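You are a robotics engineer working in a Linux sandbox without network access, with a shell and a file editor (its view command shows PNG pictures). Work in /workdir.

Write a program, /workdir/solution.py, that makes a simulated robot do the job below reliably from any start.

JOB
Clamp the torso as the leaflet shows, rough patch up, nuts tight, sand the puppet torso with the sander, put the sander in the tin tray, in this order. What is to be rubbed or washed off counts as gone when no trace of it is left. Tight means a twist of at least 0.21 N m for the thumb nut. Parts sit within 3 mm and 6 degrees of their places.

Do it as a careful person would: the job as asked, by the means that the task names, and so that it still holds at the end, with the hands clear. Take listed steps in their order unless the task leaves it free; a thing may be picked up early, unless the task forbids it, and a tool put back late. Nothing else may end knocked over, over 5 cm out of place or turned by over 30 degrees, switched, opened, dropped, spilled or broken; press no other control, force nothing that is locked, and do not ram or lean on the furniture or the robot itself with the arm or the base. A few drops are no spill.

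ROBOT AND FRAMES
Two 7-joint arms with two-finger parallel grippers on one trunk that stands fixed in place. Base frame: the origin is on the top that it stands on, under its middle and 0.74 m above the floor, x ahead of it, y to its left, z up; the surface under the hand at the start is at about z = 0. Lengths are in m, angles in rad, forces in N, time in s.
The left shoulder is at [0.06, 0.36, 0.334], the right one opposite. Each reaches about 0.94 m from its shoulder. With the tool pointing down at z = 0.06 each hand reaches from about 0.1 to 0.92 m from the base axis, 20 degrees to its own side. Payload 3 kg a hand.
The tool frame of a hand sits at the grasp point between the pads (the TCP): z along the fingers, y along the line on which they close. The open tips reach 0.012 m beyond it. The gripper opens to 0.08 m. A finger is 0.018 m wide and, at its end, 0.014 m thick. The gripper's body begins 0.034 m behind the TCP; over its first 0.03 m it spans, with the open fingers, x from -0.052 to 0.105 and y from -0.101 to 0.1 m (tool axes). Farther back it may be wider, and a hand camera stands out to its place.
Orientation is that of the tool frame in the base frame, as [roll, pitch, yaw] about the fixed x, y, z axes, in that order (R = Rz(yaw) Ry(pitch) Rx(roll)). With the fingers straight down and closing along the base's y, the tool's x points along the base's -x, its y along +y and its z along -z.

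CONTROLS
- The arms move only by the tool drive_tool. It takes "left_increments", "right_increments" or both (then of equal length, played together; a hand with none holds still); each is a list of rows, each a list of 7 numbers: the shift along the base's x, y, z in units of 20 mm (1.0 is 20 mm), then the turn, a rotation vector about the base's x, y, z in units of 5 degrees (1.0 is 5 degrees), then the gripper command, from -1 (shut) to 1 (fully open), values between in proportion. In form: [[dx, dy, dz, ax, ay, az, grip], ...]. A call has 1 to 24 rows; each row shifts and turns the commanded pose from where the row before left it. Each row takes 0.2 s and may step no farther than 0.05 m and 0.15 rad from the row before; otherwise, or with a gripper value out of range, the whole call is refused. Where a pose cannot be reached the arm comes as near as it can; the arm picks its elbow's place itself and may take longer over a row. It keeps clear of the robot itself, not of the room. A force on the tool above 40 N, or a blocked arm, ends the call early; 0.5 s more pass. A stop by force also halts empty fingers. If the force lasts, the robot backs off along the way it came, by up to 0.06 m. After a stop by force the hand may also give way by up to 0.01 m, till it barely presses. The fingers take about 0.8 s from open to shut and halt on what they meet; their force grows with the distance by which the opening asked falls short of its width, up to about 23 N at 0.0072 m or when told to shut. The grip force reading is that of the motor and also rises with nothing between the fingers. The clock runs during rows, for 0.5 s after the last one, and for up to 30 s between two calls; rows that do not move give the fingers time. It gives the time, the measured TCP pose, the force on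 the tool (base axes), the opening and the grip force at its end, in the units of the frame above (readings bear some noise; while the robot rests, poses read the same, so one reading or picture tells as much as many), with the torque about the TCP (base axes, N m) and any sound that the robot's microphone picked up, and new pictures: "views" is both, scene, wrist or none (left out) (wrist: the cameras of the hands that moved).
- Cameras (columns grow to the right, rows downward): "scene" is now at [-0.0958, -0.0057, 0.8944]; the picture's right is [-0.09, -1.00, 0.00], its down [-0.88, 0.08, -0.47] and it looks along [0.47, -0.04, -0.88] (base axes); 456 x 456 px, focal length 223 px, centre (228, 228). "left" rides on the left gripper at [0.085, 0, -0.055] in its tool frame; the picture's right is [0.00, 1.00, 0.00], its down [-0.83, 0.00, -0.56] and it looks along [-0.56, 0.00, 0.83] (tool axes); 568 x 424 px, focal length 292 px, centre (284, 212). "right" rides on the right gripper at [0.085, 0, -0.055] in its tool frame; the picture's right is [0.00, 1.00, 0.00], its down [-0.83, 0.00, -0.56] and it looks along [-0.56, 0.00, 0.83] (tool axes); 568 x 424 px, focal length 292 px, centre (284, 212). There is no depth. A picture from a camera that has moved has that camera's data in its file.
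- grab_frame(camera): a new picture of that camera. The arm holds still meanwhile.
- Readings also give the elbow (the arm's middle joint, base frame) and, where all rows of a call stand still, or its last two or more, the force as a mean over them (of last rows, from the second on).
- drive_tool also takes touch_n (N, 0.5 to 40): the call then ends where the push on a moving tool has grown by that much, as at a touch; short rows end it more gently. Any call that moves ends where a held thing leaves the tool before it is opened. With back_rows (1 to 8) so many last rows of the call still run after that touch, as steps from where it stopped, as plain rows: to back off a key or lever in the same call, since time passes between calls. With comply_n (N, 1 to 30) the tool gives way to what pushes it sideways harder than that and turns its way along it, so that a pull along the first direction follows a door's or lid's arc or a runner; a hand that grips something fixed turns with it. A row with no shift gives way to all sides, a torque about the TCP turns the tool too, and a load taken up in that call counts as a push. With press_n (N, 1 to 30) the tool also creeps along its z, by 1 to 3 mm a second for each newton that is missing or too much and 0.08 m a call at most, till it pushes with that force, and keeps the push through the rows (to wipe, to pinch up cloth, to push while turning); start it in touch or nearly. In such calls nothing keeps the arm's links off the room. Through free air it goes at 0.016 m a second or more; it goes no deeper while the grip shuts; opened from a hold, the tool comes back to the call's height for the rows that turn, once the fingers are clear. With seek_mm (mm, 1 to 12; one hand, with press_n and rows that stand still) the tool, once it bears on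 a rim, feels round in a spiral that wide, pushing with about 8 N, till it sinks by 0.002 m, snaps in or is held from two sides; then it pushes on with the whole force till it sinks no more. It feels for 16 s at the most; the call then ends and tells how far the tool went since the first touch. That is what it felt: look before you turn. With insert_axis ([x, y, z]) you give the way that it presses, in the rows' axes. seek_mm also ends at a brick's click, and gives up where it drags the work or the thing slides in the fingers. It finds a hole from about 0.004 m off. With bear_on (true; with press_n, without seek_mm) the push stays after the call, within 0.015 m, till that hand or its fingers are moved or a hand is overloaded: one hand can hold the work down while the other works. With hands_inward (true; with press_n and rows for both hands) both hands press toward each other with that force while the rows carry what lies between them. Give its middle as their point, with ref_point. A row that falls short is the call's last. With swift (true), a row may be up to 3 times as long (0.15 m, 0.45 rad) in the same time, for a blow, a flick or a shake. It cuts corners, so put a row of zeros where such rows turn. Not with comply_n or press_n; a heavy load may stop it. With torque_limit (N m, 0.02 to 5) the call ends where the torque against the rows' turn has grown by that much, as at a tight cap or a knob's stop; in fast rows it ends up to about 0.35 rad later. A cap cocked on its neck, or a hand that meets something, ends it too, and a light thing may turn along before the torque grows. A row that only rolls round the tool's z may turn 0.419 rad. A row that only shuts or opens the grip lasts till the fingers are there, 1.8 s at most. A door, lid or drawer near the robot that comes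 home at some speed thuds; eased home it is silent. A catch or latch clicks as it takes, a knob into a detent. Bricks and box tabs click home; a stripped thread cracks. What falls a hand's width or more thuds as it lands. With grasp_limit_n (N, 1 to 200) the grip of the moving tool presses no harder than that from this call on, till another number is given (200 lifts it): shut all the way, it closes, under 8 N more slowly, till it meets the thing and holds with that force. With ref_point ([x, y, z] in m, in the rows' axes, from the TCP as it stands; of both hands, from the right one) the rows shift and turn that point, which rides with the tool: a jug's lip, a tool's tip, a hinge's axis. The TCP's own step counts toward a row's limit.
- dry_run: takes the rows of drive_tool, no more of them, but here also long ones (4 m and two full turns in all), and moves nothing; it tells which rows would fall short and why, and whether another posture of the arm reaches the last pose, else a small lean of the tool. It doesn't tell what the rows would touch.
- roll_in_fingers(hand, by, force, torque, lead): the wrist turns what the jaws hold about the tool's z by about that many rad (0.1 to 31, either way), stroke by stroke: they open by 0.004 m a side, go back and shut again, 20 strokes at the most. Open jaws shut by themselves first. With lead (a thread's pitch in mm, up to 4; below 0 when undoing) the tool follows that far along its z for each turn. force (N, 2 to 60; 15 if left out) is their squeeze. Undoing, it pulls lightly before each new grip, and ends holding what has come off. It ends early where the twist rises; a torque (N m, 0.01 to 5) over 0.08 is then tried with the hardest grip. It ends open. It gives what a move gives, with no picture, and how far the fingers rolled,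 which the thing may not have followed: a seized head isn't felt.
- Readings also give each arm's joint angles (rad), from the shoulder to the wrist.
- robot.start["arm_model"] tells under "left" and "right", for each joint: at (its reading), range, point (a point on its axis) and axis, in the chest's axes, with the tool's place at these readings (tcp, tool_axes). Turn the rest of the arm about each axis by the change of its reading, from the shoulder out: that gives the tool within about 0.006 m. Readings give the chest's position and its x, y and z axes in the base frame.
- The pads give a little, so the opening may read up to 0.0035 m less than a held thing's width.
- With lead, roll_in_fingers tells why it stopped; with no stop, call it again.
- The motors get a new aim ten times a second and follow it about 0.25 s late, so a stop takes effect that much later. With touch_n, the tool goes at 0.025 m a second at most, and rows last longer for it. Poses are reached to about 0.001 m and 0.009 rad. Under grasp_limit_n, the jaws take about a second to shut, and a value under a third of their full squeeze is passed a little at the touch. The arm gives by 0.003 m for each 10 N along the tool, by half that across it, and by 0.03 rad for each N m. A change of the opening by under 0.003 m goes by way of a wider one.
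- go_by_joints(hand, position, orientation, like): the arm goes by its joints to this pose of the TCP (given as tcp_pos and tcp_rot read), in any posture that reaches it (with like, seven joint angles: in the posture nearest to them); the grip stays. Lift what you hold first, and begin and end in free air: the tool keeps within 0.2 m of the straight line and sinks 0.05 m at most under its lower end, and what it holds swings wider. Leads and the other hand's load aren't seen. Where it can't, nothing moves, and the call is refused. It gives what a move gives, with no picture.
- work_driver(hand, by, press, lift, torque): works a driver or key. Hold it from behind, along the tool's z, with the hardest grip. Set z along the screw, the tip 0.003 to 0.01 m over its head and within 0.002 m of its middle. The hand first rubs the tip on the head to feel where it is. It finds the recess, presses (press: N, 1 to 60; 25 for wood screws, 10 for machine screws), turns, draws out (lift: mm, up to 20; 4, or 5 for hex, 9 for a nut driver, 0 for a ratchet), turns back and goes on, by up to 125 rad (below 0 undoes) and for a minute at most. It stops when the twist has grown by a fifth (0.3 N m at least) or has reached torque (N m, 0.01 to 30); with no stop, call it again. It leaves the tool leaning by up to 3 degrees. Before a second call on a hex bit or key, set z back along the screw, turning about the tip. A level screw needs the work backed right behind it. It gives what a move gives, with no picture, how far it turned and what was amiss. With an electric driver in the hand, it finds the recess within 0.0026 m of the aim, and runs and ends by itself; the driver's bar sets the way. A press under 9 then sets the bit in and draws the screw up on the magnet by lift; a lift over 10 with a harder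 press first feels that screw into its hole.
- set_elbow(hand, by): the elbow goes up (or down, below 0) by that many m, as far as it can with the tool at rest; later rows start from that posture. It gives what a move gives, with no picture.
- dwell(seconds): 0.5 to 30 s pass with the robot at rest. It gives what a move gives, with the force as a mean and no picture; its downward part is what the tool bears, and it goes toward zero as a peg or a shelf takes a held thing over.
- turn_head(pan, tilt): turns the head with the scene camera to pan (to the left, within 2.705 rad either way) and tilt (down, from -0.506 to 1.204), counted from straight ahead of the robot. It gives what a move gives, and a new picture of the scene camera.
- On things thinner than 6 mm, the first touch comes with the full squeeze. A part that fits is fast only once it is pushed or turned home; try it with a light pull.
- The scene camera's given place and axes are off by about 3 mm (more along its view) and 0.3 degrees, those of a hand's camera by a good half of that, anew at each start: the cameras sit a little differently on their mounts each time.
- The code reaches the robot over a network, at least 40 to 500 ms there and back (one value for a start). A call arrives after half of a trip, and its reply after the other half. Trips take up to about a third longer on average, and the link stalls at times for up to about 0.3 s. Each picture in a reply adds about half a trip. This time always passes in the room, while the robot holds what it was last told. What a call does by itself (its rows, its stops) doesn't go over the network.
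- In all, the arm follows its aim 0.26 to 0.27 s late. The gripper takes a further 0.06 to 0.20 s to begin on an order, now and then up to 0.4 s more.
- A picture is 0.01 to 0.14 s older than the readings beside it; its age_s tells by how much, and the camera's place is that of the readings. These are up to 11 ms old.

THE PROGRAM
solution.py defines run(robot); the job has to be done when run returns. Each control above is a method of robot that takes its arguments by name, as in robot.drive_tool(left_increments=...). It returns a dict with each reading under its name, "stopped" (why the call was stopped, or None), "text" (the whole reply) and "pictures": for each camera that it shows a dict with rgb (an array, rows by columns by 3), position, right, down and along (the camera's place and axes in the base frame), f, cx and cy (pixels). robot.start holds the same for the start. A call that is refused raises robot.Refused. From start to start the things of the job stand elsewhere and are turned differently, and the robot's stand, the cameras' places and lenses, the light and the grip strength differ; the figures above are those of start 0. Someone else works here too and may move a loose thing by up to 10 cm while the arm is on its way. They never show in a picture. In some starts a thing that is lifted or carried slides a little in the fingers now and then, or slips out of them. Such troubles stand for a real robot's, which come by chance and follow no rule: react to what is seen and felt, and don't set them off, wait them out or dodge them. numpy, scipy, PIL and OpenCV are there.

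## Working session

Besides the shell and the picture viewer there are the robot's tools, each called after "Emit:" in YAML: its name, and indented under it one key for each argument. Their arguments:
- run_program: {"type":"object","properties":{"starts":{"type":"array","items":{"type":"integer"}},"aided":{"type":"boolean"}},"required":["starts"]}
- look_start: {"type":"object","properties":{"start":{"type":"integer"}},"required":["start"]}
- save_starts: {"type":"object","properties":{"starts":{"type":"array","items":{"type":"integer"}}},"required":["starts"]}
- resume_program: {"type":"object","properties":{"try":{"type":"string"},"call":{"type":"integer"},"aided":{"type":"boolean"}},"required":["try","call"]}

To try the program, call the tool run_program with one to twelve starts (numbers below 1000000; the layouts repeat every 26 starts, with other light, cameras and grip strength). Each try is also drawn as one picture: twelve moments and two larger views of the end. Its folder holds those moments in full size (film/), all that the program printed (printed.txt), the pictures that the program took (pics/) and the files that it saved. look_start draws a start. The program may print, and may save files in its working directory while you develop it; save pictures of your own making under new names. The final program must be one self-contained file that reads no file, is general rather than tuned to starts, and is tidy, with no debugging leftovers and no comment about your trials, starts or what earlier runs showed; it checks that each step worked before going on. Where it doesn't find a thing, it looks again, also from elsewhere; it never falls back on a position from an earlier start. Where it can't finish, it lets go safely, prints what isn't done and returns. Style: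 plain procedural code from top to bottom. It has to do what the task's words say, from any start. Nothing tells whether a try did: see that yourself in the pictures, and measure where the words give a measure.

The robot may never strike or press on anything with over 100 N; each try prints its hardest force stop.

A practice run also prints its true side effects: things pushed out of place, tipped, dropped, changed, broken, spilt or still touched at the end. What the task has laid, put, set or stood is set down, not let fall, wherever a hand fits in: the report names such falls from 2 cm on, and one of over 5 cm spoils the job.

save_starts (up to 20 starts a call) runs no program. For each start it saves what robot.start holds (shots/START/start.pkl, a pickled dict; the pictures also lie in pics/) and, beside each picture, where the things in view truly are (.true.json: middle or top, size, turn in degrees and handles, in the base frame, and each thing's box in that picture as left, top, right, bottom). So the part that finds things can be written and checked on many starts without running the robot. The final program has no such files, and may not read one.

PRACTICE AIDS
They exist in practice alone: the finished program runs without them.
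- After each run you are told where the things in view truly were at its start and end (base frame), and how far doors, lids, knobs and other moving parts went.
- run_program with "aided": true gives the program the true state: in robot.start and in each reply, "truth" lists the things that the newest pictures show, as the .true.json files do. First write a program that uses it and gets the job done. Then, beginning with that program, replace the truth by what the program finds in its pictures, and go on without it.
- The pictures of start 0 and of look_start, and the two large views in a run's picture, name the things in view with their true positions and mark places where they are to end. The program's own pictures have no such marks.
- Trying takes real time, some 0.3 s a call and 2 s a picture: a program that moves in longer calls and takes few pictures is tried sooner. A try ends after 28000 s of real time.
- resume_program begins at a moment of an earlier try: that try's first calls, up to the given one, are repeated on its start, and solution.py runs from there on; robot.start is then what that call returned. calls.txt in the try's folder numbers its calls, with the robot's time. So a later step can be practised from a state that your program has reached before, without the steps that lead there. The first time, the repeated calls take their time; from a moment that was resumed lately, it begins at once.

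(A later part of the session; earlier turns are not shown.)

```bash
cd /workdir; cat dev/p50* dev/p60* dev/p70*
```

```text
# ---------------------------------------------------------------- grasps

# Width between the fingers (mm), and the places (mm), headings (degrees) and penalties of the holds for working with a part.
# The shallow hold near one end lets the palm pass over the studs.
WORKING_HOLDS = dict(
    cradle=(26, [((0, 36 * end, 36), 90 * end * way, 0.75 * (1 - way)) for end in (1, -1) for way in (1, -1)]),
    bar=(26, [((0, 36 * end, 27), 90 * end * way, 0.75 * (1 - way)) for end in (1, -1) for way in (1, -1)]),
    torso=(58, [((-20, 0, 7), heading, 0) for heading in (0, 180)]),
    nut=(30, [((0, 0, 14), heading, 0) for heading in range(0, 360, 60)]),
    sander=(42, [((0, 0, 21), heading, 0) for heading in (90, -90)]))
# The ranges of the holds for fetching a part out of a tight spot: place (mm), then skew and sideways tilt (degrees).
FETCHING_HOLDS = dict(cradle=((0, -46, 20), (0, 46, 24), 35, 8), bar=((0, -46, 17), (0, 46, 23), 35, 10),
                      torso=((-52, 0, 3), (-20, 0, 7), 18, 14), nut=((0, 0, 14), (0, 0, 18), 30, 0),
                      sander=((0, -22, 18), (0, 22, 26), 30, 10))
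BODY_POINTS = np.array([(x, y, -34) for x in (-20, 20) for y in range(-100, 101, 10)]
                       + [(x, y, -41) for x in (-52, -36) for y in (-17, 0, 17)]
                       + [(x, y, -47) for x in (70, 88, 105) for y in (-15, 0, 15)]) / 1000


def working_grasps(name):
    """The tool's poses in the part's frame, the openings to come with and the penalties."""
    width, holds = WORKING_HOLDS[kind_of(name)]
    tools = np.array([tool_down(np.array(spot) / 1000, np.radians(heading)) for spot, heading, _ in holds])
    return tools, np.full(len(holds), width / 1000 + 0.018), np.array([hold[2] for hold in holds], float)


def fetching_grasps(name, count=900):
    """Like working_grasps, with the hand askew and leaning in all sorts of ways."""
    width, holds = WORKING_HOLDS[kind_of(name)]
    first, last, most_skew, most_tilt = FETCHING_HOLDS[kind_of(name)]
    random = state['random']
    skew, lean, tilt = np.radians(random.uniform([-most_skew, -35, -most_tilt], [most_skew, 25, most_tilt], (count, 3))).T
    heading = np.radians(random.choice([hold[1] for hold in holds], count)) + skew
    spots = random.uniform(first, last, (count, 3)) / 1000
    tools = np.array([pose(spots[i], (0, 0, heading[i])) @ pose(turn=(tilt[i], 0, 0)) @ tool_down((0, 0, 0), 0, lean[i])
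                      for i in range(count)])
    openings = np.minimum(0.08, (width + 20 * np.abs(np.sin(skew))) / np.cos(skew) / 1000 + 0.018)
    return tools, openings, 3 * np.abs(skew) + 1.5 * np.abs(lean) + 7 * np.abs(tilt)


def crowding(name, tools, openings):
    """A cost for how near the hand comes to the table and to the things on it when it takes the named one."""
    body = apply(tools, BODY_POINTS)
    fingers = np.array([(x, side * y, z, side) for x in (-0.01, 0.01) for side in (1, -1)
                        for y, z in ((0, 0.012), (0.015, 0.012), (0.022, -0.013))])
    fingers = apply(tools, fingers[:, :3] + openings[:, None, None] / 2 * fingers[:, 3:] * [0, 1, 0])
    room = np.minimum(room_around(body, state['things']), body[:, :, 2].min(1) - 0.005)
    beside = np.minimum(room_around(fingers, [key for key in state['things'] if key != name]), fingers[:, :, 2].min(1) + 0.004)
    cost = 3 * np.maximum(0, 1 - room / 0.01) ** 2 + 3 * np.maximum(0, 1 - beside / 0.005) ** 2
    return np.where(room < 0.003, np.inf, cost)


def rate_grasps(hand, name, grasps):
    """The cost of taking the part by each of the grasps; only the most promising ones are worked out."""
    tools, openings, penalties = grasps
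    tools = state['things'][name] @ tools
    penalties = penalties + crowding(name, tools, openings)
    guess = penalties + tightness(*ball_clearances(hand, apply(tools, HAND_BALLS[:, :3]), HAND_BALLS[:, 3]))
    cost = np.full(len(tools), np.inf)
    tried = [i for i in np.argsort(guess + state['random'].uniform(0, 2.5, len(tools)))[:40] if np.isfinite(guess[i])]
    if tried:
        cost[tried] = penalties[tried] + postures(hand, [[raised(T, SAFE_HEIGHT), T] for T in tools[tried]])[1].min(1)
    return cost


def carrying_route(name, goal, grasp):
    """Tool poses from a safe height down to where the part is at the goal."""
    lowest = apply(goal, shape_of(name)['vertices'])[:, 2].min()
    return [raised(goal @ grasp, max(0.03, SAFE_HEIGHT + 0.005 - lowest)), goal @ grasp]


def rate_goals(hand, name, tools, goals):
    """For each grasp, the cost of bringing the part to the easiest of the goals."""
    routes = [carrying_route(name, goal, tool) for tool in tools for goal in goals]
    return postures(hand, routes)[1].reshape(len(tools), -1).min(1)


def best_grasp(name, grasps, goal_lists=()):
    """The cheapest grasp with which one goal of each list is reached: (cost, hand, tool in the part's frame, opening)."""
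    choices = []
    for hand in HANDS:
        cost = rate_grasps(hand, name, grasps)
        for goals, most in zip(goal_lists, (np.inf, 3.0)):
            fit_ones = np.isfinite(cost)
            if fit_ones.any():
                cost[fit_ones] += np.minimum(most, rate_goals(hand, name, grasps[0][fit_ones], goals))
        choices.append((cost.min(), hand, grasps[0][cost.argmin()], grasps[1][cost.argmin()]))
    return min(choices, key=lambda choice: choice[0])


def squared_up(name, tool):
    """The tool's pose in the part's frame once the jaws have centred the part and turned it flat to their pads."""
    sides = working_grasps(name)[0][:, :3, 1]
    side = sides[(sides @ tool[:3, 1]).argmax()]
    turn = Rotation.align_vectors([side], [tool[:3, 1]])[0].as_rotvec()
    return pose(tool[:3, 3] - side * (side @ tool[:3, 3]), turn) @ pose(turn=turn_of(tool))


# ---------------------------------------------------------------- looking round

# Places over the bench to look down on: x and y in the leaflet's frame, and the camera's distance.
VIEWPOINTS = np.array([(0, -0.25, 0.42), (-0.33, -0.17, 0.42), (0.28, -0.2, 0.42), (0.1, -0.42, 0.32), (-0.2, -0.42, 0.32),
                       (0.14, -0.13, 0.32), (-0.14, -0.13, 0.32), (0.38, -0.02, 0.32), (0.38, -0.35, 0.32),
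                       (-0.42, 0.02, 0.32), (-0.46, -0.35, 0.32)])
SEEN, CLEARLY_SEEN = 0.6, 0.75
SYMMETRY = dict(cradle=2, bar=2, torso=1, nut=6, sander=2, tray=2)


def look(robot, camera):
    keep(robot.dwell(seconds=0.5))
    return make_view(robot.grab_frame(camera=camera), camera)


def look_down_on(robot, point, distance, hands=HANDS, facing=None, lean=0.4):
    """A view of the point from whichever hand can get above it, or None."""
    turns = np.arange(-6, 6) * np.pi / 6
    penalties = np.abs(np.sin(turns)) if facing is None else 4 * np.abs(turns)
    yaws = turns + (yaw_of(state['leaflet']) + np.pi / 2 if facing is None else facing)
    routes = [[viewing_pose(point, distance, yaw, lean)] for yaw in yaws]
    for hand in sorted(state['held'] or hands, key=lambda hand: postures(hand, routes)[1].min() + (hand != state['working'])):
        if begin_route(robot, hand, routes, penalties) is not None:
            return look(robot, hand)
    return None


def survey_room(robot):
    """Finds the bench, the walls along its far and right edges, and the leaflet."""
    view = make_view(robot.start, 'scene')
    for pan, tilt in ((0, 1.1), (-0.4, 1.0), (0.4, 1.0), (0, 0.8)):
        state['edges'] = find_bench(view)
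        state['leaflet'] = find_leaflet(view) if state['edges'] else None
        if state['leaflet'] is not None:
            return
        view = make_view(keep(robot.turn_head(pan=pan, tilt=tilt)), 'scene')
    raise Setback('the bench with the leaflet was not found')


def find(robot, names):
    """Looks over the bench from one place after another till the named things are found."""
    points = apply(state['leaflet'], VIEWPOINTS * [1, 1, 0])
    stops = list(zip(points, VIEWPOINTS[:, 2]))
    if len(names) == 1 and names[0] in state['last places']:
        last = state['last places'][names[0]] * [1, 1, 0]
        stops = [(last, 0.36), *sorted(stops, key=lambda stop: np.linalg.norm(stop[0] - last))]
    views, scores = [], dict.fromkeys(names, 0.0)
    for number, stop in enumerate(stops):
        views.append(look_down_on(robot, *stop))
        if len(names) > 1 and number < 2:
            continue
        for name in names:
            for view in views:
                score, T = search(name, view) if view and scores[name] < 0.9 else (0, None)
                if score > max(SEEN, scores[name]):
                    scores[name], state['things'][name] = score, T
        views = []
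        if min(score for name, score in scores.items() if name != 'rest') > (CLEARLY_SEEN if number < 4 else SEEN):
            return
    raise Setback('not found: ' + ', '.join(name for name in names if name not in state['things']))


def forget(name):
    state['last places'][name] = state['things'].pop(name)[:3, 3]


def calibrate(robot, hand):
    """Works out from three views of the jig how the hand's camera sits on its mount."""
    jig, facing = state['things']['jig'], yaw_of(state['leaflet']) + np.pi / 2
    views = [look_down_on(robot, apply(jig, (-0.01, 0, 0.03)), 0.25, [hand], facing + turn, lean)
             for turn, lean in ((-1.0, 0.15), (0, 0.3), (1.0, 0.15))]
    views = [view for view in views if view]
    if views:
        jig, share = fit(SHAPES['jig'], jig, views, FLAT, others=others_than('jig'), camera_freedom=[0.002] * 3 + [0.004] * 3)
        if share > SEEN:
            state['things']['jig'] = jig
            state['calibrated'].add(hand)


def equivalents(name, T):
    """The poses in which the part looks the same."""
    count = SYMMETRY[kind_of(name)]
    return [T @ flat_pose(0, 0, 0, 2 * np.pi * k / count) for k in range(count)]


def is_near(A, B, distance, angle):
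    return np.all(np.array(gap_between(A, B)) < (distance, angle))


def look_again(name, view):
    """Finds the thing anew in a view from close by. Returns whether it is about where it was."""
    expected = state['things'][name]
    score, T = search(name, view, expected)
    if score < 0.5:
        forget(name)
        return False
    state['things'][name] = min(equivalents(name, T), key=lambda T: gap_between(T, expected)[1])
    return is_near(state['things'][name], expected, 0.012, 0.2)


def measure_load(hand, view):
    """Finds how the held part sits in the fingers."""
    name, in_hand = state['held'][hand]
    if kind_of(name) == 'nut':
        return
    shape, freedom = shape_of(name), (0.003, 0.003, 0.003, 0.05, 0.05, 0.05)
    T, share = fit(shape, view['tool'] @ in_hand, [view], freedom)
    if share < CLEARLY_SEEN:
        slides = [pose((x, 0, z), (0, turn, 0)) for x in (-0.005, 0, 0.005) for z in (0, 0.005) for turn in (-0.2, 0, 0.2)]
        T, share = max((fit(shape, view['tool'] @ slid @ in_hand, [view], freedom) for slid in slides), key=lambda result: result[1])
    if share < 0.5:
        raise Setback(f'the {name} is not seen in the fingers as it should be')
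    state['held'][hand] = name, inverse(view['tool']) @ T


# ---------------------------------------------------------------- taking things and putting them down

def load_pose(hand):
    return tool_pose(hand) @ state['held'][hand][1]


def rise(robot, hand, height):
    """Lifts the tool straight up to that height."""
    aim = state['aim'][hand]
    if aim[2, 3] < height and slide(robot, hand, raised(aim, height - aim[2, 3])):
        keep(robot.dwell(seconds=1.0))
        raise Setback(f'the {hand} hand was stopped on its way up')


def pick_up(robot, hand, name, grasp, opening):
    """Grips the part and lifts it. Returns False if it turns out to lie elsewhere."""
    target = state['things'][name] @ grasp
    if begin_route(robot, hand, [[raised(target, SAFE_HEIGHT + 0.02), target]]) is None:
        raise Setback(f'the {hand} arm found no way to the {name}')
    set_grip(robot, hand, opening)
    far = look(robot, hand)
    if not look_again(name, far):
        return False
    T, freedom = state['things'][name], TILTED if name == 'torso' else FLAT
    go(robot, hand, raised(T @ grasp, 0.045))
    near = look(robot, hand)
    now, share = fit(shape_of(name), T, [near], freedom)
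    if share < SEEN or not is_near(now, T, 0.005, 0.12):
        rise(robot, hand, target[2, 3] + SAFE_HEIGHT)
        return False
    T = state['things'][name] = fit(shape_of(name), now, [far, near], freedom, (3, 2, 1.5))[0]
    if slide(robot, hand, T @ grasp, 0.005, touch_n=6) and not is_near(tool_pose(hand), T @ grasp, 0.003, 0.1):
        raise Setback(f'the hand met something on its way down to the {name}')
    go(robot, hand, T @ grasp)
    set_grip(robot, hand, 0)
    if abs(finger_gap(hand) - WORKING_HOLDS[kind_of(name)][0] / 1000) > 0.008:
        raise Setback(f'the fingers did not close on the {name}')
    state['held'][hand] = name, inverse(squared_up(name, inverse(state['things'].pop(name)) @ tool_pose(hand)))
    rise(robot, hand, tool_pose(hand)[2, 3] + SAFE_HEIGHT + 0.005)
    measure_load(hand, look(robot, hand))
    return True


def take(robot, name, *goal_lists):
    """Takes the part so that it can be brought to its goals, fetching it out of a tight spot first. Returns the hand."""
    fetched = 0
    for _ in range(10):
        if name not in state['things']:
            find(robot, [name])
        choice = working = best_grasp(name, working_grasps(name), goal_lists)
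        if working[0] > 4 + 3 * fetched:
            fetching = best_grasp(name, fetching_grasps(name))
            choice = fetching if fetching[0] + 2 + 3 * fetched < working[0] else working
        cost, hand, grasp, opening = choice
        if not np.isfinite(cost):
            forget(name)
            raise Setback(f'no hand can take the {name} where it lies')
        if choice is working and name != 'sander' and hand not in state['calibrated']:
            calibrate(robot, hand)
        if pick_up(robot, hand, name, grasp, opening):
            if choice is working:
                return hand
            set_aside(robot, hand, goal_lists)
            fetched += 1
    raise Setback(f'the {name} could not be taken')


def carry(robot, hand, goals, penalties=0.0):
    """Brings the held part over the easiest of the goals. Returns that goal."""
    name, in_hand = state['held'][hand]
    number = begin_route(robot, hand, [carrying_route(name, goal, inverse(in_hand)) for goal in goals], penalties)
    if number is None:
        raise Setback(f'the {hand} arm found no way to bring the {name}')
    return goals[number]


def bring_to(robot, hand, T):
    """Puts the held part at the pose, through free air close by."""
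    if not go(robot, hand, T @ inverse(load_pose(hand)) @ state['aim'][hand]):
        keep(robot.dwell(seconds=1.0))
        raise Setback(f'the {hand} hand could not get into place')


def lower(robot, hand, drop, force=4):
    """Lowers the tool gently till it has sunk by drop or bears on something. Returns how far it sank."""
    start = state['aim'][hand]
    slide(robot, hand, raised(start, -drop), 0.003, touch_n=force)
    return start[2, 3] - tool_pose(hand)[2, 3]


def let_go(robot, hand, goal):
    """Leaves the part at the goal: opens the fingers a little and lifts the hand clear."""
    state['things'][state['held'].pop(hand)[0]] = goal
    set_grip(robot, hand, finger_gap(hand) + 0.014)
    rise(robot, hand, max(tool_pose(hand)[2, 3] + 0.06, SAFE_HEIGHT + 0.025))


def set_down(robot, hand, goal):
    """Sets the part, which hangs over the goal, down on it."""
    bring_to(robot, hand, raised(goal, 0.012))
    if lower(robot, hand, 0.018, 3) < 0.006:
        raise Setback('the place to set it down is not free')
    let_go(robot, hand, goal)


def free_places(hand, count=400):
    """Poses on the open bench for the held part, the roomiest near the middle first."""
    name, in_hand = state['held'][hand]
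    shape = shape_of(name)
    places = state['random'].uniform([0.25, -0.35, -np.pi], [0.62, 0.4, np.pi], (count, 3))
    poses = np.array([flat_pose(x, y, -shape['vertices'][:, 2].min(), yaw) for x, y, yaw in places])
    points = apply(poses, surface_points(shape)[0])
    room = np.minimum(room_around(points * [1, 1, 0], state['things']), ball_clearances(hand, points, 0.01)[1])
    room = np.minimum(room, -apply(inverse(state['leaflet']), points)[..., 1].max(1))
    for point, normal in state['edges']:
        room = np.minimum(room, ((points - point) @ normal).min(1) - 0.03)
    cost = (np.minimum(10, crowding(name, poses @ inverse(in_hand), np.full(count, finger_gap(hand) + 0.014)))
            - 40 * np.minimum(room, 0.05) + 4 * np.linalg.norm(places[:, :2] - [0.45, 0], axis=1))
    return [poses[i] for i in np.argsort(cost) if room[i] > 0.015][:40]


def set_aside(robot, hand, goal_lists=()):
    """Sets the held part down on a free place from which it can well be taken again."""
    name, in_hand = state['held'][hand]
    places = free_places(hand)
    if not places:
        raise Setback(f'there is no free place for the {name}')
    cost = postures(hand, [carrying_route(name, place, inverse(in_hand)) for place in places])[1].min(1) + np.arange(len(places)) / 20
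    best = np.argsort(cost)[:8]
    for i in best:
        state['things'][name] = places[i]
        cost[i] += min(20, best_grasp(name, working_grasps(name), goal_lists[:1])[0])
        del state['things'][name]
    place = carry(robot, hand, [places[i] for i in best], cost[best])
    measure_load(hand, look(robot, hand))
    set_down(robot, hand, place)


def clear_hands(robot):
    """Brings the hands up and sets down what they hold."""
    for hand in HANDS:
        state['aim'][hand] = tool_pose(hand)
        if hand not in state['held'] and state['opening'][hand] == 0:
            set_grip(robot, hand, finger_gap(hand) + 0.014)
        rise(robot, hand, SAFE_HEIGHT + 0.03)
        if hand in state['held']:
            set_aside(robot, hand)
```

```bash
cd /workdir; cat dev/p80* dev/log.py dev/r1.py dev/offlib.py build.sh mk.sh
```

```text
# ---------------------------------------------------------------- the steps of the job

# Where the parts belong in the jig's frame.
PLACES = {'cradle': (-0.045, 0, 0.018), 'torso': (0.0047, 0, 0.052), 'bar': (-0.045, 0, 0.0525),
          'first nut': (-0.045, -0.042, 0.0785), 'second nut': (-0.045, 0.042, 0.0785)}
STUD_TOP = 0.092
THREAD_PITCH_MM = 1.25
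SEATING_TORQUE, FIRM_TORQUE = 0.32, 0.45
CHEST = (0.025, 0, 0.0234)


def place_of(name):
    return state['things']['jig'] @ pose(PLACES[name])


def refit_jig(view):
    jig, share = fit(SHAPES['jig'], state['things']['jig'], [view], FLAT, (4, 3, 2, 1.5), others_than('jig'))
    if share > SEEN:
        state['things']['jig'] = jig


def line_up(robot, hand, goal, height):
    """Holds the part exactly that high over its goal on the jig, judging both from the same picture."""
    on_jig = inverse(state['things']['jig']) @ goal
    for number in range(7):
        view = look(robot, hand)
        measure_load(hand, view)
        refit_jig(view)
        wanted = raised(state['things']['jig'] @ on_jig, height)
        if is_near(load_pose(hand), wanted, 0.0003 + 0.0001 * number, 0.005 + 0.002 * number):
            return
        bring_to(robot, hand, wanted)
    raise Setback('the part could not be lined up with the jig')


def check_place(name, view):
    """Makes sure that the part sits at its place on the jig."""
    is_nut = kind_of(name) == 'nut'
    freedom = (0.001, 0.001, 0.005, 0, 0, 0.3) if is_nut else (0.003, 0.003, 0.003, 0.05, 0.05, 0.05)
    starts = [state['things'][name] @ flat_pose(0, 0, 0, yaw) for yaw in ((0, 0.35, -0.35) if is_nut else (0,))]
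    T, share = max((fit(shape_of(name), start, [view], freedom, others=others_than(name)) for start in starts), key=lambda result: result[1])
    if share < 0.5:
        forget(name)
        raise Setback(f'the {name} is not seen on the jig')
    state['things'][name] = T
    if not any(is_near(T, goal, 0.0025, 0.6 if is_nut else 0.08) for goal in equivalents(name, place_of(name))):
        raise Setback(f'the {name} does not sit at its place')


def put_on_jig(robot, name):
    """Lays the torso in the cradle, or slides the cradle or the bar down the studs."""
    hand = take(robot, name, equivalents(name, place_of(name)))
    goal = carry(robot, hand, equivalents(name, place_of(name)))
    height = 0.025 if name == 'torso' else STUD_TOP + 0.004 - PLACES[name][2]
    for _ in range(4):
        line_up(robot, hand, goal, height)
        start = tool_pose(hand)[2, 3]
        seat = start - height if name == 'torso' else max(start - height, STUD_TOP - 0.034 + 0.0015)
        end = seat - (0 if name == 'cradle' else 0.003)
        while tool_pose(hand)[2, 3] > seat + 0.0015 and lower(robot, hand, tool_pose(hand)[2, 3] - end) > 0.001:
            pass
        if tool_pose(hand)[2, 3] < seat + 0.003:
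            let_go(robot, hand, goal)
            check_place(name, look(robot, hand))
            return
        rise(robot, hand, start + 0.003)
    raise Setback(f'the {name} does not go down to its place')


def nut_goals(name):
    return [raised(place_of(name), 0.01) @ flat_pose(0, 0, 0, yaw) for yaw in np.arange(12) * np.pi / 6]


def start_nut(robot, name):
    """Feels the nut onto its stud and starts it on the thread."""
    hand = take(robot, name, nut_goals(name))
    goal = carry(robot, hand, nut_goals(name))
    for _ in range(3):
        line_up(robot, hand, goal, STUD_TOP + 0.003 - goal[2, 3])
        drive(robot, hand, [STILL] * 4, press_n=5, seek_mm=3)
        if load_pose(hand)[2, 3] < STUD_TOP - 0.0035:
            drive(robot, hand, [(np.zeros(3), -0.15 * UP)] * 8, press_n=3, torque_limit=0.15)
            state['things'][name] = load_pose(hand)
            del state['held'][hand]
            return
        rise(robot, hand, tool_pose(hand)[2, 3] + 0.008)
    raise Setback(f'the {name} does not go onto its stud')


def reach_nut(robot, name):
    """Brings a hand round the nut on its stud, unless one is there. Returns the hand."""
    stud = place_of(name)
    nut = state['things'][name] = raised(stud, state['things'].get(name, stud)[2, 3] - stud[2, 3])
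    for hand in HANDS:
        if np.linalg.norm(tool_pose(hand)[:3, 3] - nut[:3, 3]) < 0.025:
            return hand
    _, hand, grasp, opening = best_grasp(name, working_grasps(name))
    if begin_route(robot, hand, [[raised(nut @ grasp, 0.05), nut @ grasp]]) is None:
        raise Setback(f'the {hand} arm found no way to the {name}')
    set_grip(robot, hand, opening)
    refit_jig(look(robot, hand))
    target = raised(place_of(name), nut[2, 3] - stud[2, 3]) @ grasp
    go(robot, hand, raised(target, 0.02))
    if lower(robot, hand, 0.02) < 0.015:
        raise Setback(f'the fingers do not go round the {name}')
    go(robot, hand, target)
    return hand


def roll_nut(robot, hand, angle, torque):
    """Turns the nut on between the fingers. Returns whether a twist ended that."""
    stopped = keep(robot.roll_in_fingers(hand=hand, by=angle, lead=THREAD_PITCH_MM, torque=torque))['stopped'] or ''
    state['aim'][hand], state['opening'][hand] = tool_pose(hand), finger_gap(hand)
    return 'rose to the torque' in stopped or 'too hard' in stopped


def tighten(robot, name, firmly):
    """Runs the nut down till it takes more twist than the job asks for; firmly, it then gets all that the fingers give."""
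    hand = reach_nut(robot, name)
    if not (firmly and roll_nut(robot, hand, 4, FIRM_TORQUE)):
        if not any(roll_nut(robot, hand, 20, SEATING_TORQUE) for _ in range(4)):
            raise Setback(f'the {name} does not get tight')
    rise(robot, hand, SAFE_HEIGHT + 0.025)
    state['things'][name] = place_of(name)
    check_place(name, look(robot, hand))


def sanding_goals():
    return [place_of('torso') @ flat_pose(*CHEST, yaw) for yaw in (np.pi / 2, -np.pi / 2)]


def tray_goals():
    return [state['things']['tray'] @ flat_pose(0, 0, 0.004, yaw) for yaw in np.arange(12) * np.pi / 6]


def patch_shows(view):
    """Whether any dark speck is left on the torso's chest."""
    x, y = np.meshgrid(np.arange(0, 50, 0.5), np.arange(-29, 29, 0.5), indexing='ij')
    half = np.interp(x, *np.array(TORSO_STATIONS).T)
    z = 0.6 * half * np.maximum(0, 1 - np.abs(y / half) ** 3) ** (1 / 3)
    pixels = project(view, apply(state['things']['torso'], np.stack([x, y, z], -1) / 1000))
    chest = cv2.GaussianBlur(sample(view['tones'], pixels).mean(2), (0, 0), 1.5)
    dips = np.minimum(ndimage.grey_closing(chest, (17, 1)), ndimage.grey_closing(chest, (1, 17))) - chest
    state['dips'] = np.percentile(dips[10:-10, 10:-10], [90, 99, 100])
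    return np.count_nonzero(dips[10:-10, 10:-10] > 0.03) > 10


def sand(robot):
    """Strokes the chest lengthwise with light pressure till the patch is gone, and then some more."""
    hand = take(robot, 'sander', sanding_goals(), tray_goals())
    goal = carry(robot, hand, sanding_goals())
    measure_load(hand, look(robot, hand))
    stroke, clean_looks = 0.0075 * place_of('torso')[:3, 0], 0
    for _ in range(12):
        bring_to(robot, hand, raised(goal, 0.008))
        if not 0.002 < lower(robot, hand, 0.015, 2) < 0.014:
            raise Setback('the sander does not meet the chest where it should')
        drive(robot, hand, [STILL] * 2, press_n=6)
        drive(robot, hand, [(way * stroke, np.zeros(3)) for way in (1, 1, -1, -1, -1, -1, 1, 1) * 3], press_n=6)
        rise(robot, hand, tool_pose(hand)[2, 3] + 0.09)
        go(robot, hand, state['aim'][hand] @ pose((-0.03, 0, 0)))
        view = look(robot, hand)
        measure_load(hand, view)
        clean_looks = 0 if patch_shows(view) else clean_looks + 1
        if clean_looks == 3:
            return
    raise Setback('the rough patch still shows')


def put_sander_away(robot):
    if 'tray' not in state['things']:
        find(robot, ['tray'])
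    for hand, (name, in_hand) in list(state['held'].items()):
        if rate_goals(hand, name, [inverse(in_hand)], tray_goals())[0] > 8:
            set_aside(robot, hand, [tray_goals()])
    hand = next(iter(state['held'])) if state['held'] else take(robot, 'sander', tray_goals())
    for _ in range(4):
        goal = carry(robot, hand, tray_goals())
        view = look(robot, hand)
        measure_load(hand, view)
        if look_again('tray', view):
            break
        if 'tray' not in state['things']:
            find(robot, ['tray'])
    else:
        raise Setback('the tray is not found under the sander')
    set_down(robot, hand, min(tray_goals(), key=lambda T: gap_between(T, goal)[1]))
    if not look_again('sander', look(robot, hand)):
        raise Setback('the sander is not seen in the tray')


def find_everything(robot):
    survey_room(robot)
    choose_resting_postures()
    find(robot, ['jig', 'cradle', 'bar', 'sander', 'tray', 'torso', 'rest', 'first nut', 'second nut'])


def park_both(robot):
    for hand in HANDS:
        park(robot, hand)


STEPS = [('find the things', find_everything),
         ('put the cradle on the studs', put_on_jig, 'cradle'),
         ('lay the torso in the cradle', put_on_jig, 'torso'),
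         ('put the bar over the torso', put_on_jig, 'bar'),
         ('start the first nut', start_nut, 'first nut'),
         ('run the first nut down', tighten, 'first nut', False),
         ('start the second nut', start_nut, 'second nut'),
         ('run the second nut down', tighten, 'second nut', False),
         ('tighten the first nut', tighten, 'first nut', True),
         ('tighten the second nut', tighten, 'second nut', True),
         ('sand the rough patch', sand),
         ('put the sander in the tray', put_sander_away),
         ('take the hands clear', park_both)]


def carry_out(robot, title, step, *arguments):
    """Does one step, trying again after a setback. Returns whether it is done."""
    for attempt in range(6):
        try:
            if attempt:
                clear_hands(robot)
            step(robot, *arguments)
            return True
        except (Setback, robot.Refused) as setback:
            print(f'Setback in "{title}": {setback}')
    return False


def run(robot):
    state.update({'arm_model': robot.start['arm_model'], 'reading': robot.start, 'edges': None, 'leaflet': None,
                  'things': {}, 'held': {}, 'last places': {}, 'calibrated': set(), 'working': 'left',
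                  'opening': dict.fromkeys(HANDS, 0.08), 'resting': dict.fromkeys(HANDS, FOLDED),
                  'camera_error': dict.fromkeys((*HANDS, 'scene'), np.eye(4)), 'random': np.random.default_rng(0)})
    state['aim'] = {hand: tool_pose(hand) for hand in HANDS}
    for number, step in enumerate(STEPS):
        if not carry_out(robot, *step):
            carry_out(robot, 'let go safely', clear_hands)
            print('Not done: ' + '; '.join(title for title, *_ in STEPS[number:]))
            return
    print('The torso is clamped and sanded, and the sander is in the tray.')


# ---- development logging
import pickle, time, traceback, builtins
np.set_printoptions(precision=1, suppress=True, linewidth=200)
LOG = open('log.txt', 'w'); CALLS = [0]; NV = [0]; SETBACKS = []
def log(*a):
    builtins.print(f'[{CALLS[0]}]', *a, file=LOG, flush=True)
def print(*a):
    log('PRINT', *a); builtins.print(f'[{CALLS[0]}]', *a)
def show(T): return f'{T[:3,3]*1000} r{np.degrees(turn_of(T))}'
def truth_of(r):
    t = r.get('truth') or []
    return t['things'] if isinstance(t, dict) else t
class Spy:
    def __init__(self, robot): self.robot = robot; self.start = robot.start; self.Refused = robot.Refused
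    def __getattr__(self, name):
        def call(**kw):
            try: r = getattr(self.robot, name)(**kw); CALLS[0] += 1
            except self.Refused as e:
                log('REFUSED', name, e); raise
            if name == 'grab_frame':
                NV[0] += 1; c = kw['camera']
                pickle.dump({'pic': r['pictures'][c], 'truth': r.get('truth'), 'r': {k: v for k, v in state['reading'].items() if k not in ('pictures', 'text', 'truth')},
                             'hand': c, 'state': {k: state[k] for k in ('things', 'held', 'camera_error', 'edges', 'leaflet')}}, open(f'v{NV[0]:03d}.pkl', 'wb'))
                state['truth'] = truth_of(r); log(f'v{NV[0]:03d}', c)
            else:
                h = kw.get('hand') or ('left' if 'left_increments' in kw else 'right' if 'right_increments' in kw else None)
                t = r['text'].split('\n'); i = [k for k, l in enumerate(t) if l.startswith('head pan')]
                extra = ' / '.join(l for l in t[i[0] + 1:] if 'mean force' not in l)[:260].replace('the force on the tool changed by as much as was asked', 'TOUCH').split('; the commanded pose')[0] if i else ''
                opts = {k: v for k, v in kw.items() if k in ('touch_n', 'press_n', 'seek_mm', 'by', 'torque', 'torque_limit', 'comply_n')}
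                if h: log(' ', name[:5], h[0], opts or '', np.array(r[h + '_tcp_pos']) * 1000, 'F', np.array(r[h + '_force']), 'gap', round(r[h + '_finger_gap'] * 1000, 1), extra)
                elif extra.strip(): log(' ', name, extra)
            return r
        return call
def wrap(name, describe):
    f = globals()[name]
    def g(*a, **k):
        r = f(*a, **k); log(name, describe(r, *a, **k)); return r
    globals()[name] = g
TRUE = {'cradle': 'waist cradle', 'bar': 'clamp bar', 'torso': 'puppet torso', 'nut': 'thumb nut', 'sander': 'sander', 'tray': 'tin tray', 'rest': 'torso rest'}
def versus(name, T):
    L = [t for t in state.get('truth') or [] if t['name'] == TRUE.get(kind_of(name))]
    if T is None or not L: return ''
    c = apply(T, (shape_of(name)['vertices'].min(0) + shape_of(name)['vertices'].max(0)) / 2)
    t = min(L, key=lambda t: np.linalg.norm(t['centre'] - c))
    return f"err {(c - t['centre']) * 1000} yaw {np.degrees(yaw_of(T)):.0f}/{t['yaw']} tilt {np.degrees(np.arccos(min(1, T[2, 2]))):.0f}/{t['tilt']}"
_search = search
def search(name, view, expected=None):
    r = _search(name, view, expected)
    if r[0] > 0.4 or expected is not None: log('search', name, round(float(r[0]), 2), '' if r[1] is None else show(r[1]), versus(name, r[1]) if expected is not None else '')
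    return r
_fit = fit; SH = [0]
def fit(*a, **k):
    r = _fit(*a, **k); SH[0] = round(float(r[1]), 2); SH.append(SH[0]); return r
_ml = measure_load
def measure_load(hand, view):
    name, H = state['held'][hand]; del SH[1:]; _ml(hand, view); H2 = state['held'][hand][1]
    log('load', name, max(SH[1:], default=0), 'moved', show(H2 @ inverse(H)), versus(name, load_pose(hand)))
wrap('best_grasp', lambda r, name, g, *a: f'{name} n={len(g[0])} cost {r[0]:.1f} {r[1]}')
wrap('calibrate', lambda r, robot, hand: f"{hand} {SH[0]} jig {show(state['things']['jig'])} cam {show(state['camera_error'][hand])}")
wrap('patch_shows', lambda r, v: f"{r} {state['dips'] * 1000}")
wrap('refit_jig', lambda r, v: f"{SH[0]} {show(state['things']['jig'])}")
_cp = check_place
def check_place(name, view):
    try: _cp(name, view)
    finally:
        if name in state['things']: log('check', name, SH[0], show(inverse(state['things']['jig']) @ state['things'][name]), versus(name, state['things'][name]))
_co = carry_out
def carry_out(robot, title, step, *a):
    log('=====', title, 't', state['reading']['time_s'], 'cpu', round(time.process_time()))
    pickle.dump({k: v for k, v in state.items() if k != 'reading'}, open(f'state{CALLS[0]}.pk', 'wb'))
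    return _co(robot, title, step, *a)
_run = run
def run(robot):
    try: _run(Spy(robot))
    except Exception: print(traceback.format_exc())
def restore(robot, f):
    state.update(pickle.load(open(f, 'rb'))); state['reading'] = robot.start; state['aim'] = {h: tool_pose(h) for h in HANDS}
def nut_yaw(robot, hand):
    r = robot.grab_frame(camera=hand); p = tool_pose(hand)[:3, 3]
    t = min([t for t in truth_of(r) if t['name'] == 'thumb nut'], key=lambda t: np.linalg.norm(t['centre'] - p))
    return t['yaw'], t['centre'], t['tilt']
def run(robot):
    restore(robot, '/workdir/runs/024_start0/state208.pk'); hand = 'left'; state['opening'][hand] = 0.048
    np.set_printoptions(precision=3)
    builtins.print(joints(hand), nut_yaw(robot, hand))
    Ts=[tool_down((0.3980,-0.0170,0.0925),np.radians(-29+30+60*k)) for k in range(6)]
    q,c=postures(hand,[[raised(T,0.05),T] for T in Ts]); c=c+3*np.abs(q[...,6]+0.3); i,j=np.unravel_index(c.argmin(),c.shape)
    builtins.print(travel(robot,hand,raised(Ts[i],0.05),q[i,j])); go(robot,hand,raised(Ts[i],0.02)); go(robot,hand,Ts[i])
    set_grip(robot, hand, 0)
    def report(tag):
        r=state['reading']; t=[r['left_ft_torque'][2]]+[keep(robot.dwell(seconds=0.5))['left_ft_torque'][2] for _ in range(3)]
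        builtins.print(tag, 'hand',round(np.degrees(yaw_of(tool_pose(hand)))),'nut',nut_yaw(robot,hand)[0], t, r['stopped'] and r['stopped'][:40], [l for l in r['text'].split('\n') if 'heard' in l])
    def turn(rate,n,**o): drive(robot,hand,[(np.zeros(3),-tool_pose(hand)[:3,2]*rate)]*n,**o)
    report('start')
    for k in range(2): turn(0.14,7); report('back')
    for lim in (0.05,0.1,0.1,0.15,0.2,0.3):
        turn(-0.04,24,torque_limit=lim); report(f'slow {lim}')
    def regrip():
        set_grip(robot,hand,0.045); d=2.0-joints(hand)[6]; turn(d/14,14); set_grip(robot,hand,0)
    for rate,lim in ((0.15,0.2),(0.15,0.3),(0.15,0.4),(0.15,0.6),(0.4,0.4),(0.4,0.7)):
        regrip(); turn(-rate,int(3.5/rate),torque_limit=lim); report(f'{rate} {lim}')
    for tq in (0.32,0.45,0.6):
        r=keep(robot.roll_in_fingers(hand=hand,by=6,lead=1.25,torque=tq)); builtins.print(r['text'].split('\n')[-4:]); report(f'roll {tq}')
TT=pickle.load(open('dev/TT.pk','rb'))
TRUE={'cradle':'waist cradle','bar':'clamp bar','torso':'puppet torso','nut':'thumb nut','sander':'sander','tray':'tin tray'}
def true_poses(truth,name):
    out=[]
    for t in truth:
        if t['name']==TRUE[name.split()[-1]]:
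            z=t['centre'][2] if name=='torso' else t['foot_top_z'][0]
            out.append(flat_pose(t['centre'][0],t['centre'][1],z,np.radians(t['yaw']+(30 if 'nut' in name else 0))))
    return out
def show(T): return f'{T[:3,3]*1000} rot {np.degrees(turn_of(T))}'
def layout(s):
    st=pickle.load(open(f'shots/{s}/start.pkl','rb'))
    state.update(arm_model=st['arm_model'],reading=st,opening={h:0.08 for h in HANDS},held={},things={},working='left',random=np.random.default_rng(0),resting={h:FOLDED for h in HANDS})
    L=[t for t in TT[s] if t['name']=='leaflet'][0]
    F=flat_pose(L['centre'][0],L['centre'][1],0,np.radians(L['yaw']))@pose((0,-0.0965,0))
    state['leaflet']=F
    state['edges']=[(apply(F,(0,0.195,0)),-F[:3,1]),(apply(F,(0.54,0,0)),-F[:3,0])]
    choose_resting_postures()
    return st
def restore(f):
    """state as it was at a saved view"""
    d=os.path.dirname(f); s=sorted(glob.glob(d+'/state*.pk'),key=lambda x:int(x.split('state')[-1][:-3]))[-1]
    state.update(pickle.load(open(s,'rb'))); v=load(f); state.update(pickle.load(open(f,'rb'))['state']); return v
#!/bin/bash
cd /workdir; if [ "$1" = final ]; then cat dev/p[0-9]*.py > solution.py; else cat dev/p[0-9]*.py dev/log.py "$@" > solution.py; fi; python3 -m py_compile solution.py && wc -l solution.py
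#!/bin/bash
# mk.sh test.py : parts + devlib + test, run offline
cd /workdir; cat dev/p[0-8]*.py dev/devlib.py dev/offlib.py "$1" > /tmp/t_$$.py; shift; python3 /tmp/t_$$.py "$@"; rm /tmp/t_$$.py
```

```bash
cd /workdir; ls runs/028_start2 | head -30; cut -c1-230 runs/028_start2/log.txt | grep -v "^\[[0-9]*\]   drive" | head -170
```

```text
calls.txt
film
film.png
log.txt
pics
printed.txt
solution.py
state0.pk
state12.pk
state181.pk
state209.pk
state225.pk
state62.pk
v001.pkl
v002.pkl
v003.pkl
v004.pkl
v005.pkl
v006.pkl
v007.pkl
v008.pkl
v009.pkl
v010.pkl
v011.pkl
v012.pkl
v013.pkl
v014.pkl
v015.pkl
v016.pkl
v017.pkl
[0] ===== find the things t 0.0 cpu 1
[1]   go_by r  [ 360.8 -566.5  716. ] F [-1.1 -1.2  0.2] gap 79.9 
[2]   go_by l  [ 269.  -134.8  334.9] F [0.4 0.  0.1] gap 80.2 
[4] v001 left
[5]   go_by l  [383.6 189.6 715.6] F [-0.2  0.6 -0.1] gap 80.2 
[6]   go_by r  [323.8  13.3 390.8] F [ 0.3 -0.7 -0.6] gap 79.9 
[7]   go_by r  [146.6 167.8 334.4] F [ 0.   0.2 -1.5] gap 79.9 
[9] v002 right
[10]   go_by r  [ 472.8 -333.9  335.3] F [-0.3 -0.6  0.7] gap 79.9 
[12] v003 right
[12] search jig 0.89 [284.6 -90.3   0. ] r[  0.    0.  -54.3] 
[12] search jig 0.85 [288.9 -90.5   0. ] r[  0.    0.  -54.2] 
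[12] search jig 0.96 [286.8 -88.3   0. ] r[  0.    0.  -54.3] 
[12] search cradle 0.99 [128.6 -71.4   0. ] r[  0.    0.  161.1] 
[12] search bar 0.92 [ 295.3 -300.5    0. ] r[ 0.   0.  61.6] 
[12] search sander 0.92 [ 483.4 -160.1    0. ] r[ 0.   0.  51.1] 
[12] search tray 0.97 [ 462.3 -304.2    0. ] r[  0.    0.  -87.2] 
[12] search torso 0.54 [207.5 191.3  27.1] r[  2.1   1.8 112.2] 
[12] search torso 0.92 [241.6 308.9  25.8] r[ 10.    8.7 124.8] 
[12] search rest 0.82 [210.1 214.6   0. ] r[  0.    0.  -71.4] 
[12] search rest 0.84 [214.  216.2   0. ] r[  0.    0.  -71.3] 
[12] search first nut 1.0 [ 290.6 -379.4    0. ] r[ 0.   0.  -8.1] 
[12] search second nut 1.0 [ 388.  -207.1    0. ] r[0.  0.  7.9] 
[12] ===== put the cradle on the studs t 21.9 cpu 16
[12] best_grasp cradle n=4 cost 1.6 left
[13]   go_by r  [ 361.6 -565.7  715.9] F [0.5 0.3 0. ] gap 79.9 
[14]   go_by l  [276.7 -78.6 199.8] F [-0.4  0.1  0.4] gap 80.2 
[16] v004 left
[17]   go_by l  [298.5 -68.  198.3] F [0.1 0.4 0.4] gap 80.2 
[19] v005 left
[20]   go_by l  [280.8 -84.1 200. ] F [-0.3  0.1 -0.3] gap 80.2 
[22] v006 left
[22] calibrate left 0.91 jig [285.5 -92.1   0. ] r[  0.    0.  -54.2] cam [-1.9 -0.2 -3.2] r[ 0. -0.  0.]
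[23]   go_by l  [ 116.8 -105.5  171.2] F [-0.5 -0.1 -0.1] gap 80.2 
[26] v007 left
[26] search cradle 1.0 [129.1 -72.5   0. ] r[  0.    0.  161.1] err [ 0.1 -0.5  0. ] yaw 161/161.0 tilt 0/0
[27]   go_by l  [ 116.9 -107.    80.4] F [ 0.   0.3 -0.2] gap 43.7 
[29] v008 left
[30] best_grasp cradle n=4 cost 1.5 left
[31]   go_by l  [ 117.7 -106.4  170.5] F [ 1.2 -0.6  0.6] gap 43.7 
[34] v009 left
[34] search cradle 1.0 [ 103.5 -119.7    0. ] r[  0.    0.  159.6] err [ 0.5 -0.7  0. ] yaw 160/159.0 tilt 0/0
[34] best_grasp cradle n=4 cost 2.9 left
[35]   go_by l  [  90.8 -153.4  171.2] F [ 0.1  0.  -0.6] gap 43.7 
[38] v010 left
[38] search cradle 1.0 [ 103.5 -119.6    0. ] r[  0.    0.  159.6] err [ 0.5 -0.6  0. ] yaw 160/159.0 tilt 0/0
[39]   go_by l  [  90.9 -153.5   81.3] F [-0.6  0.8 -0.5] gap 43.7 
[41] v011 left
[43]   go_by l  [  90.5 -153.1   35.8] F [ 0.3 -0.1 -0.4] gap 43.7 
[47] v012 left
[47] load cradle 0.93 moved [ 0.1 -0.  -0.3] r[-0.3  0.1  0.2] err [-0.7 -0.4  0.8] yaw 160/159.0 tilt 0/0
[48]   go_by l  [229.9 -76.5 155.4] F [0.5 0.  0.3] gap 25.1 
[50] v013 left
[50] load cradle 0.92 moved [0.3 0.3 0.2] r[ 0.1 -0.  -0.1] err [ 0.4 -0.3 -0.3] yaw 126/126.0 tilt 0/0
[50] refit_jig 0.95 [286.3 -91.8   0. ] r[  0.    0.  -54.4]
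[51]   go_by l  [231.  -76.3 131.8] F [ 0.6  0.  -0.4] gap 25.1 
[53] v014 left
[53] load cradle 0.93 moved [-0.2 -0.2  0.1] r[-0.1 -0.1 -0. ] err [ 0.2 -0.6  0.1] yaw 125/125.0 tilt 0/0
[53] refit_jig 0.94 [286.2 -92.1   0. ] r[  0.    0.  -54.3]
[54]   go_by l  [230.9 -76.3 131.7] F [-0.8  0.5 -0.6] gap 25.1 
[56] v015 left
[56] load cradle 0.93 moved [-0.1  0.1 -0. ] r[-0.   0.1  0. ] err [ 0.2 -0.7  0.1] yaw 125/125.0 tilt 0/0
[56] refit_jig 0.94 [286.3 -92.3   0. ] r[  0.    0.  -54.4]
[62] v016 left
[62] check cradle 0.96 [-45.1   0.   18.7] r[  0.   -0.4 179.7] err [-0.1 -0.7  0.8] yaw 125/125.0 tilt 0/0
[62] ===== lay the torso in the cradle t 112.5 cpu 23
[62] best_grasp torso n=2 cost 3.8 right
[63]   go_by l  [383.2 190.  716.4] F [ 0.6  0.1 -0.2] gap 39.0 
[64]   go_by r  [ 626.  -361.1  490.2] F [0.  0.2 0.6] gap 79.9 
[65]   go_by r  [275.9 -82.3 199.4] F [-0.2  0.   0.3] gap 79.9 
[67] v017 right
[68]   go_by r  [297.4 -71.7 198.4] F [0.3 0.4 0.4] gap 79.9 
[70] v018 right
[71]   go_by r  [280.3 -88.2 200.3] F [ 0.5 -0.3  0.7] gap 79.9 
[73] v019 right
[73] calibrate right 0.87 jig [286.5 -90.6   0. ] r[  0.    0.  -54.2] cam [-1.  -1.5  0.5] r[-0.   0.1  0. ]
[74]   go_by r  [253.9 293.  166.5] F [ 0.2 -0.4 -0.2] gap 79.9 
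[77] v020 right
[77] search torso 0.98 [239.2 307.8  25.8] r[ 10.    8.  125.1] err [0.2 0.8 0.8] yaw 125/125.0 tilt 10/13
[78]   go_by r  [252.3 291.6  76.2] F [-0.5 -0.6 -0.9] gap 76.2 
[80] v021 right
[82]   go_by r  [252.4 291.7  30.8] F [-0.6 -0.1 -0.6] gap 76.2 
[86] v022 right
[86] load torso 0.73 moved [2.2 0.2 0. ] r[-0.3 -0.  -0.2] err [ 0.3 -0.2  0.1] yaw 125/125.0 tilt 12/13
[87]   go_by r  [276.5 -75.3 150.7] F [-0.7  0.1 -1.6] gap 56.6 
[89] v023 right
[89] load torso 0.79 moved [ 2.6 -1.3  1.1] r[ 0.1 -0.7 -0.4] err [ 1.3  1.6 -0.1] yaw -54/-54.0 tilt 1/1
[89] refit_jig 0.73 [286.6 -90.5   0. ] r[  0.    0.  -54.2]
[90]   go_by r  [273.5 -74.6  85.2] F [ 0.3  0.3 -1.3] gap 56.2 
[92] v024 right
[92] load torso 0.93 moved [ 3.9 -0.2  0.3] r[-0.2 -2.7  0.5] err [1.  0.6 0.6] yaw -55/-55.0 tilt 3/3
[92] refit_jig 0.86 [286.5 -90.9   0. ] r[  0.    0.  -54.1]
[93]   go_by r  [270.5 -71.6  85.2] F [-0.1  0.1 -1.8] gap 56.2 
[95] v025 right
[95] load torso 0.91 moved [ 0.1 -0.2  0.1] r[0.2 0.  0.1] err [1.  1.4 0.2] yaw -54/-54.0 tilt 0/0
[95] refit_jig 0.78 [286.6 -90.8   0. ] r[  0.   0. -54.]
[100] v026 right
[100] load torso 0.94 moved [-0.2 -0.1 -0.1] r[-0.  -0.1  0. ] err [0.4 1.5 0.3] yaw -54/-54.0 tilt 0/0
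[100] refit_jig 0.8 [286.4 -90.7   0. ] r[  0.   0. -54.]
[101]   go_by r  [272.2 -71.4  85.7] F [-0.3 -0.9 -1.2] gap 56.2 
[103] v027 right
[103] load torso 0.93 moved [ 0.1  0.3 -0.1] r[ 0.  0. -0.] err [ 0.4  1.7 -0.1] yaw -54/-54.0 tilt 0/0
[103] refit_jig 0.88 [286.5 -90.7   0. ] r[  0.   0. -54.]
[104]   go_by r  [271.1 -71.7  84.4] F [-0.1 -0.6 -1.7] gap 56.2 
[106] v028 right
[106] load torso 0.93 moved [-0.1 -0.   0.2] r[-0.  -0.1  0. ] err [0.4 1.6 0.4] yaw -54/-54.0 tilt 0/0
[106] refit_jig 0.79 [286.5 -90.6   0. ] r[  0.   0. -54.]
[107]   go_by r  [271.  -71.7  85.3] F [ 0.7  0.6 -1.2] gap 56.2 
[109] v029 right
[109] load torso 0.93 moved [-0.  -0.  -0.1] r[ 0.  -0.1  0.1] err [1.4 1.5 0.4] yaw -54/-54.0 tilt 0/0
[109] refit_jig 0.86 [286.6 -90.7   0. ] r[  0.    0.  -54.1]
[114] v030 right
[114] load torso 0.92 moved [-0.1  0.   0.1] r[-0. -0. -0.] err [ 1.2  1.7 -0.4] yaw -54/-54.0 tilt 0/0
[114] refit_jig 0.86 [286.5 -90.5   0. ] r[  0.    0.  -54.2]
[115]   go_by r  [271.5 -71.5  84.6] F [ 0.1  0.4 -0.5] gap 56.2 
[117] v031 right
[117] load torso 0.93 moved [ 0.1 -0.2  0. ] r[ 0.  0. -0.] err [0.9 0.9 0.7] yaw -54/-54.0 tilt 1/1
[117] refit_jig 0.84 [286.7 -90.7   0. ] r[  0.   0. -54.]
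[118]   go_by r  [271.6 -71.9  85.5] F [ 0.1  0.  -0.2] gap 56.2 
[120] v032 right
[120] load torso 0.94 moved [0.3 0.1 0.1] r[-0.  -0.   0.1] err [0.9 1.  0.1] yaw -54/-54.0 tilt 0/0
[120] refit_jig 0.78 [286.6 -90.6   0. ] r[  0.    0.  -54.1]
[121]   go_by r  [270.6 -71.1  84.6] F [-0.5 -0.6 -1.3] gap 56.2 
[123] v033 right
[123] load torso 0.92 moved [-0.2  0.3 -0.1] r[ 0. -0.  0.] err [0.7 0.8 0.7] yaw -54/-54.0 tilt 0/0
[123] refit_jig 0.86 [286.5 -91.    0. ] r[  0.   0. -54.]
[124]   go_by r  [271.6 -71.9  85.5] F [ 0.2  0.2 -1.8] gap 56.2 
[126] v034 right
[126] load torso 0.92 moved [0.1 0.1 0.4] r[-0.   0.  -0.1] err [0.8 1.  0.2] yaw -54/-54.0 tilt 0/0
[126] refit_jig 0.76 [286.6 -90.5   0. ] r[  0.    0.  -54.1]
[127]   go_by r  [270.3 -71.   85. ] F [ 0.1  0.7 -1.5] gap 56.2 
[129] v035 right
[129] load torso 0.93 moved [-0.  -0.3 -0.3] r[-0. -0.  0.] err [0.7 0.9 0.1] yaw -54/-54.0 tilt 0/0
[129] refit_jig 0.72 [286.6 -90.7   0. ] r[  0.    0.  -54.1]
[134] v036 right
[134] load torso 0.93 moved [ 0.1  0.  -0.1] r[-0.1 -0.1  0. ] err [0.7 1.1 0.6] yaw -54/-54.0 tilt 0/0
[134] refit_jig 0.83 [286.7 -90.8   0. ] r[  0.    0.  -54.1]
[135]   go_by r  [270.  -70.4  84.6] F [-0.3  0.  -1.4] gap 56.2 
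[137] v037 right
[137] load torso 0.93 moved [-0.2 -0.2  0.1] r[ 0.1 -0.   0. ] err [ 0.7  1.7 -0.2] yaw -54/-54.0 tilt 0/0
[137] refit_jig 0.78 [286.6 -90.8   0. ] r[  0.    0.  -54.1]
[138]   go_by r  [271.6 -71.6  85.4] F [ 0.4  0.  -0.7] gap 56.2 
[140] v038 right
[140] load torso 0.93 moved [ 0.   0.5 -0.1] r[-0.2 -0.1 -0. ] err [ 0.5  1.3 -0.2] yaw -54/-54.0 tilt 0/0
[140] refit_jig 0.83 [286.5 -90.6   0. ] r[  0.    0.  -54.2]
[143] PRINT Setback in "lay the torso in the cradle": the torso does not go down to its place
[144] best_grasp torso n=2 cost 0.7 right
[145]   go_by r  [ 590.9 -307.8  151.4] F [-0.6  0.3 -1.2] gap 56.2 
[147] v039 right
[147] load torso 0.88 moved [ 0.1 -0.2  0.1] r[ 0.2 -0.1 -0.1] err [0.7 1.2 0.4] yaw -62/-62.0 tilt 0/0
[148]   go_by r  [ 591.1 -307.1   43. ] F [-0.2 -0.3 -1.6] gap 56.2 
[151] best_grasp torso n=2 cost 1.5 right
[152]   go_by r  [ 596.6 -315.5  165.7] F [-0.5 -0.7 -0.1] gap 70.3 
[155] v040 right
[155] search torso 0.97 [ 604.8 -331.    23.2] r[ -2.8  -3.6 -62.6] err [0.8 1.  0.2] yaw -63/-63.0 tilt 4/4
[156]   go_by r  [ 596.  -312.8   73.7] F [-0.3  0.7 -0.8] gap 75.8 
[158] v041 right
[160]   go_by r  [ 595.8 -313.4   29.3] F [-0.4 -0.4  0.1] gap 75.8 
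[164] v042 right
[164] load torso 0.78 moved [ 2.8 -1.5  0.5] r[-0.9 -0.5 -0.5] err [0.9 1.7 0.3] yaw -62/-62.0 tilt 4/4
[165]   go_by r  [274.5 -76.7 150.8] F [-0.6  0.  -1.3] gap 57.0 
[167] v043 right
[167] load torso 0.82 moved [ 0.1 -0.   0.3] r[ 0.   0.2 -0. ] err [ 1.5  1.6 -0.1] yaw -54/-55.0 tilt 0/0
[167] refit_jig 0.73 [286.6 -90.6   0. ] r[  0.    0.  -54.1]
[168]   go_by r  [274.6 -76.9  85.3] F [-0.8  0.  -0.4] gap 57.0 
[170] v044 right
[170] load torso 0.84 moved [-0.3  0.2 -0.3] r[0.1 0.  0.1] err [0.7 1.6 0.5] yaw -54/-54.0 tilt 0/0
[170] refit_jig 0.79 [286.5 -90.4   0. ] r[  0.    0.  -54.1]
[171]   go_by r  [275.2 -76.8  84.7] F [ 0.9 -0.5 -1. ] gap 57.0 
[173] v045 right
```

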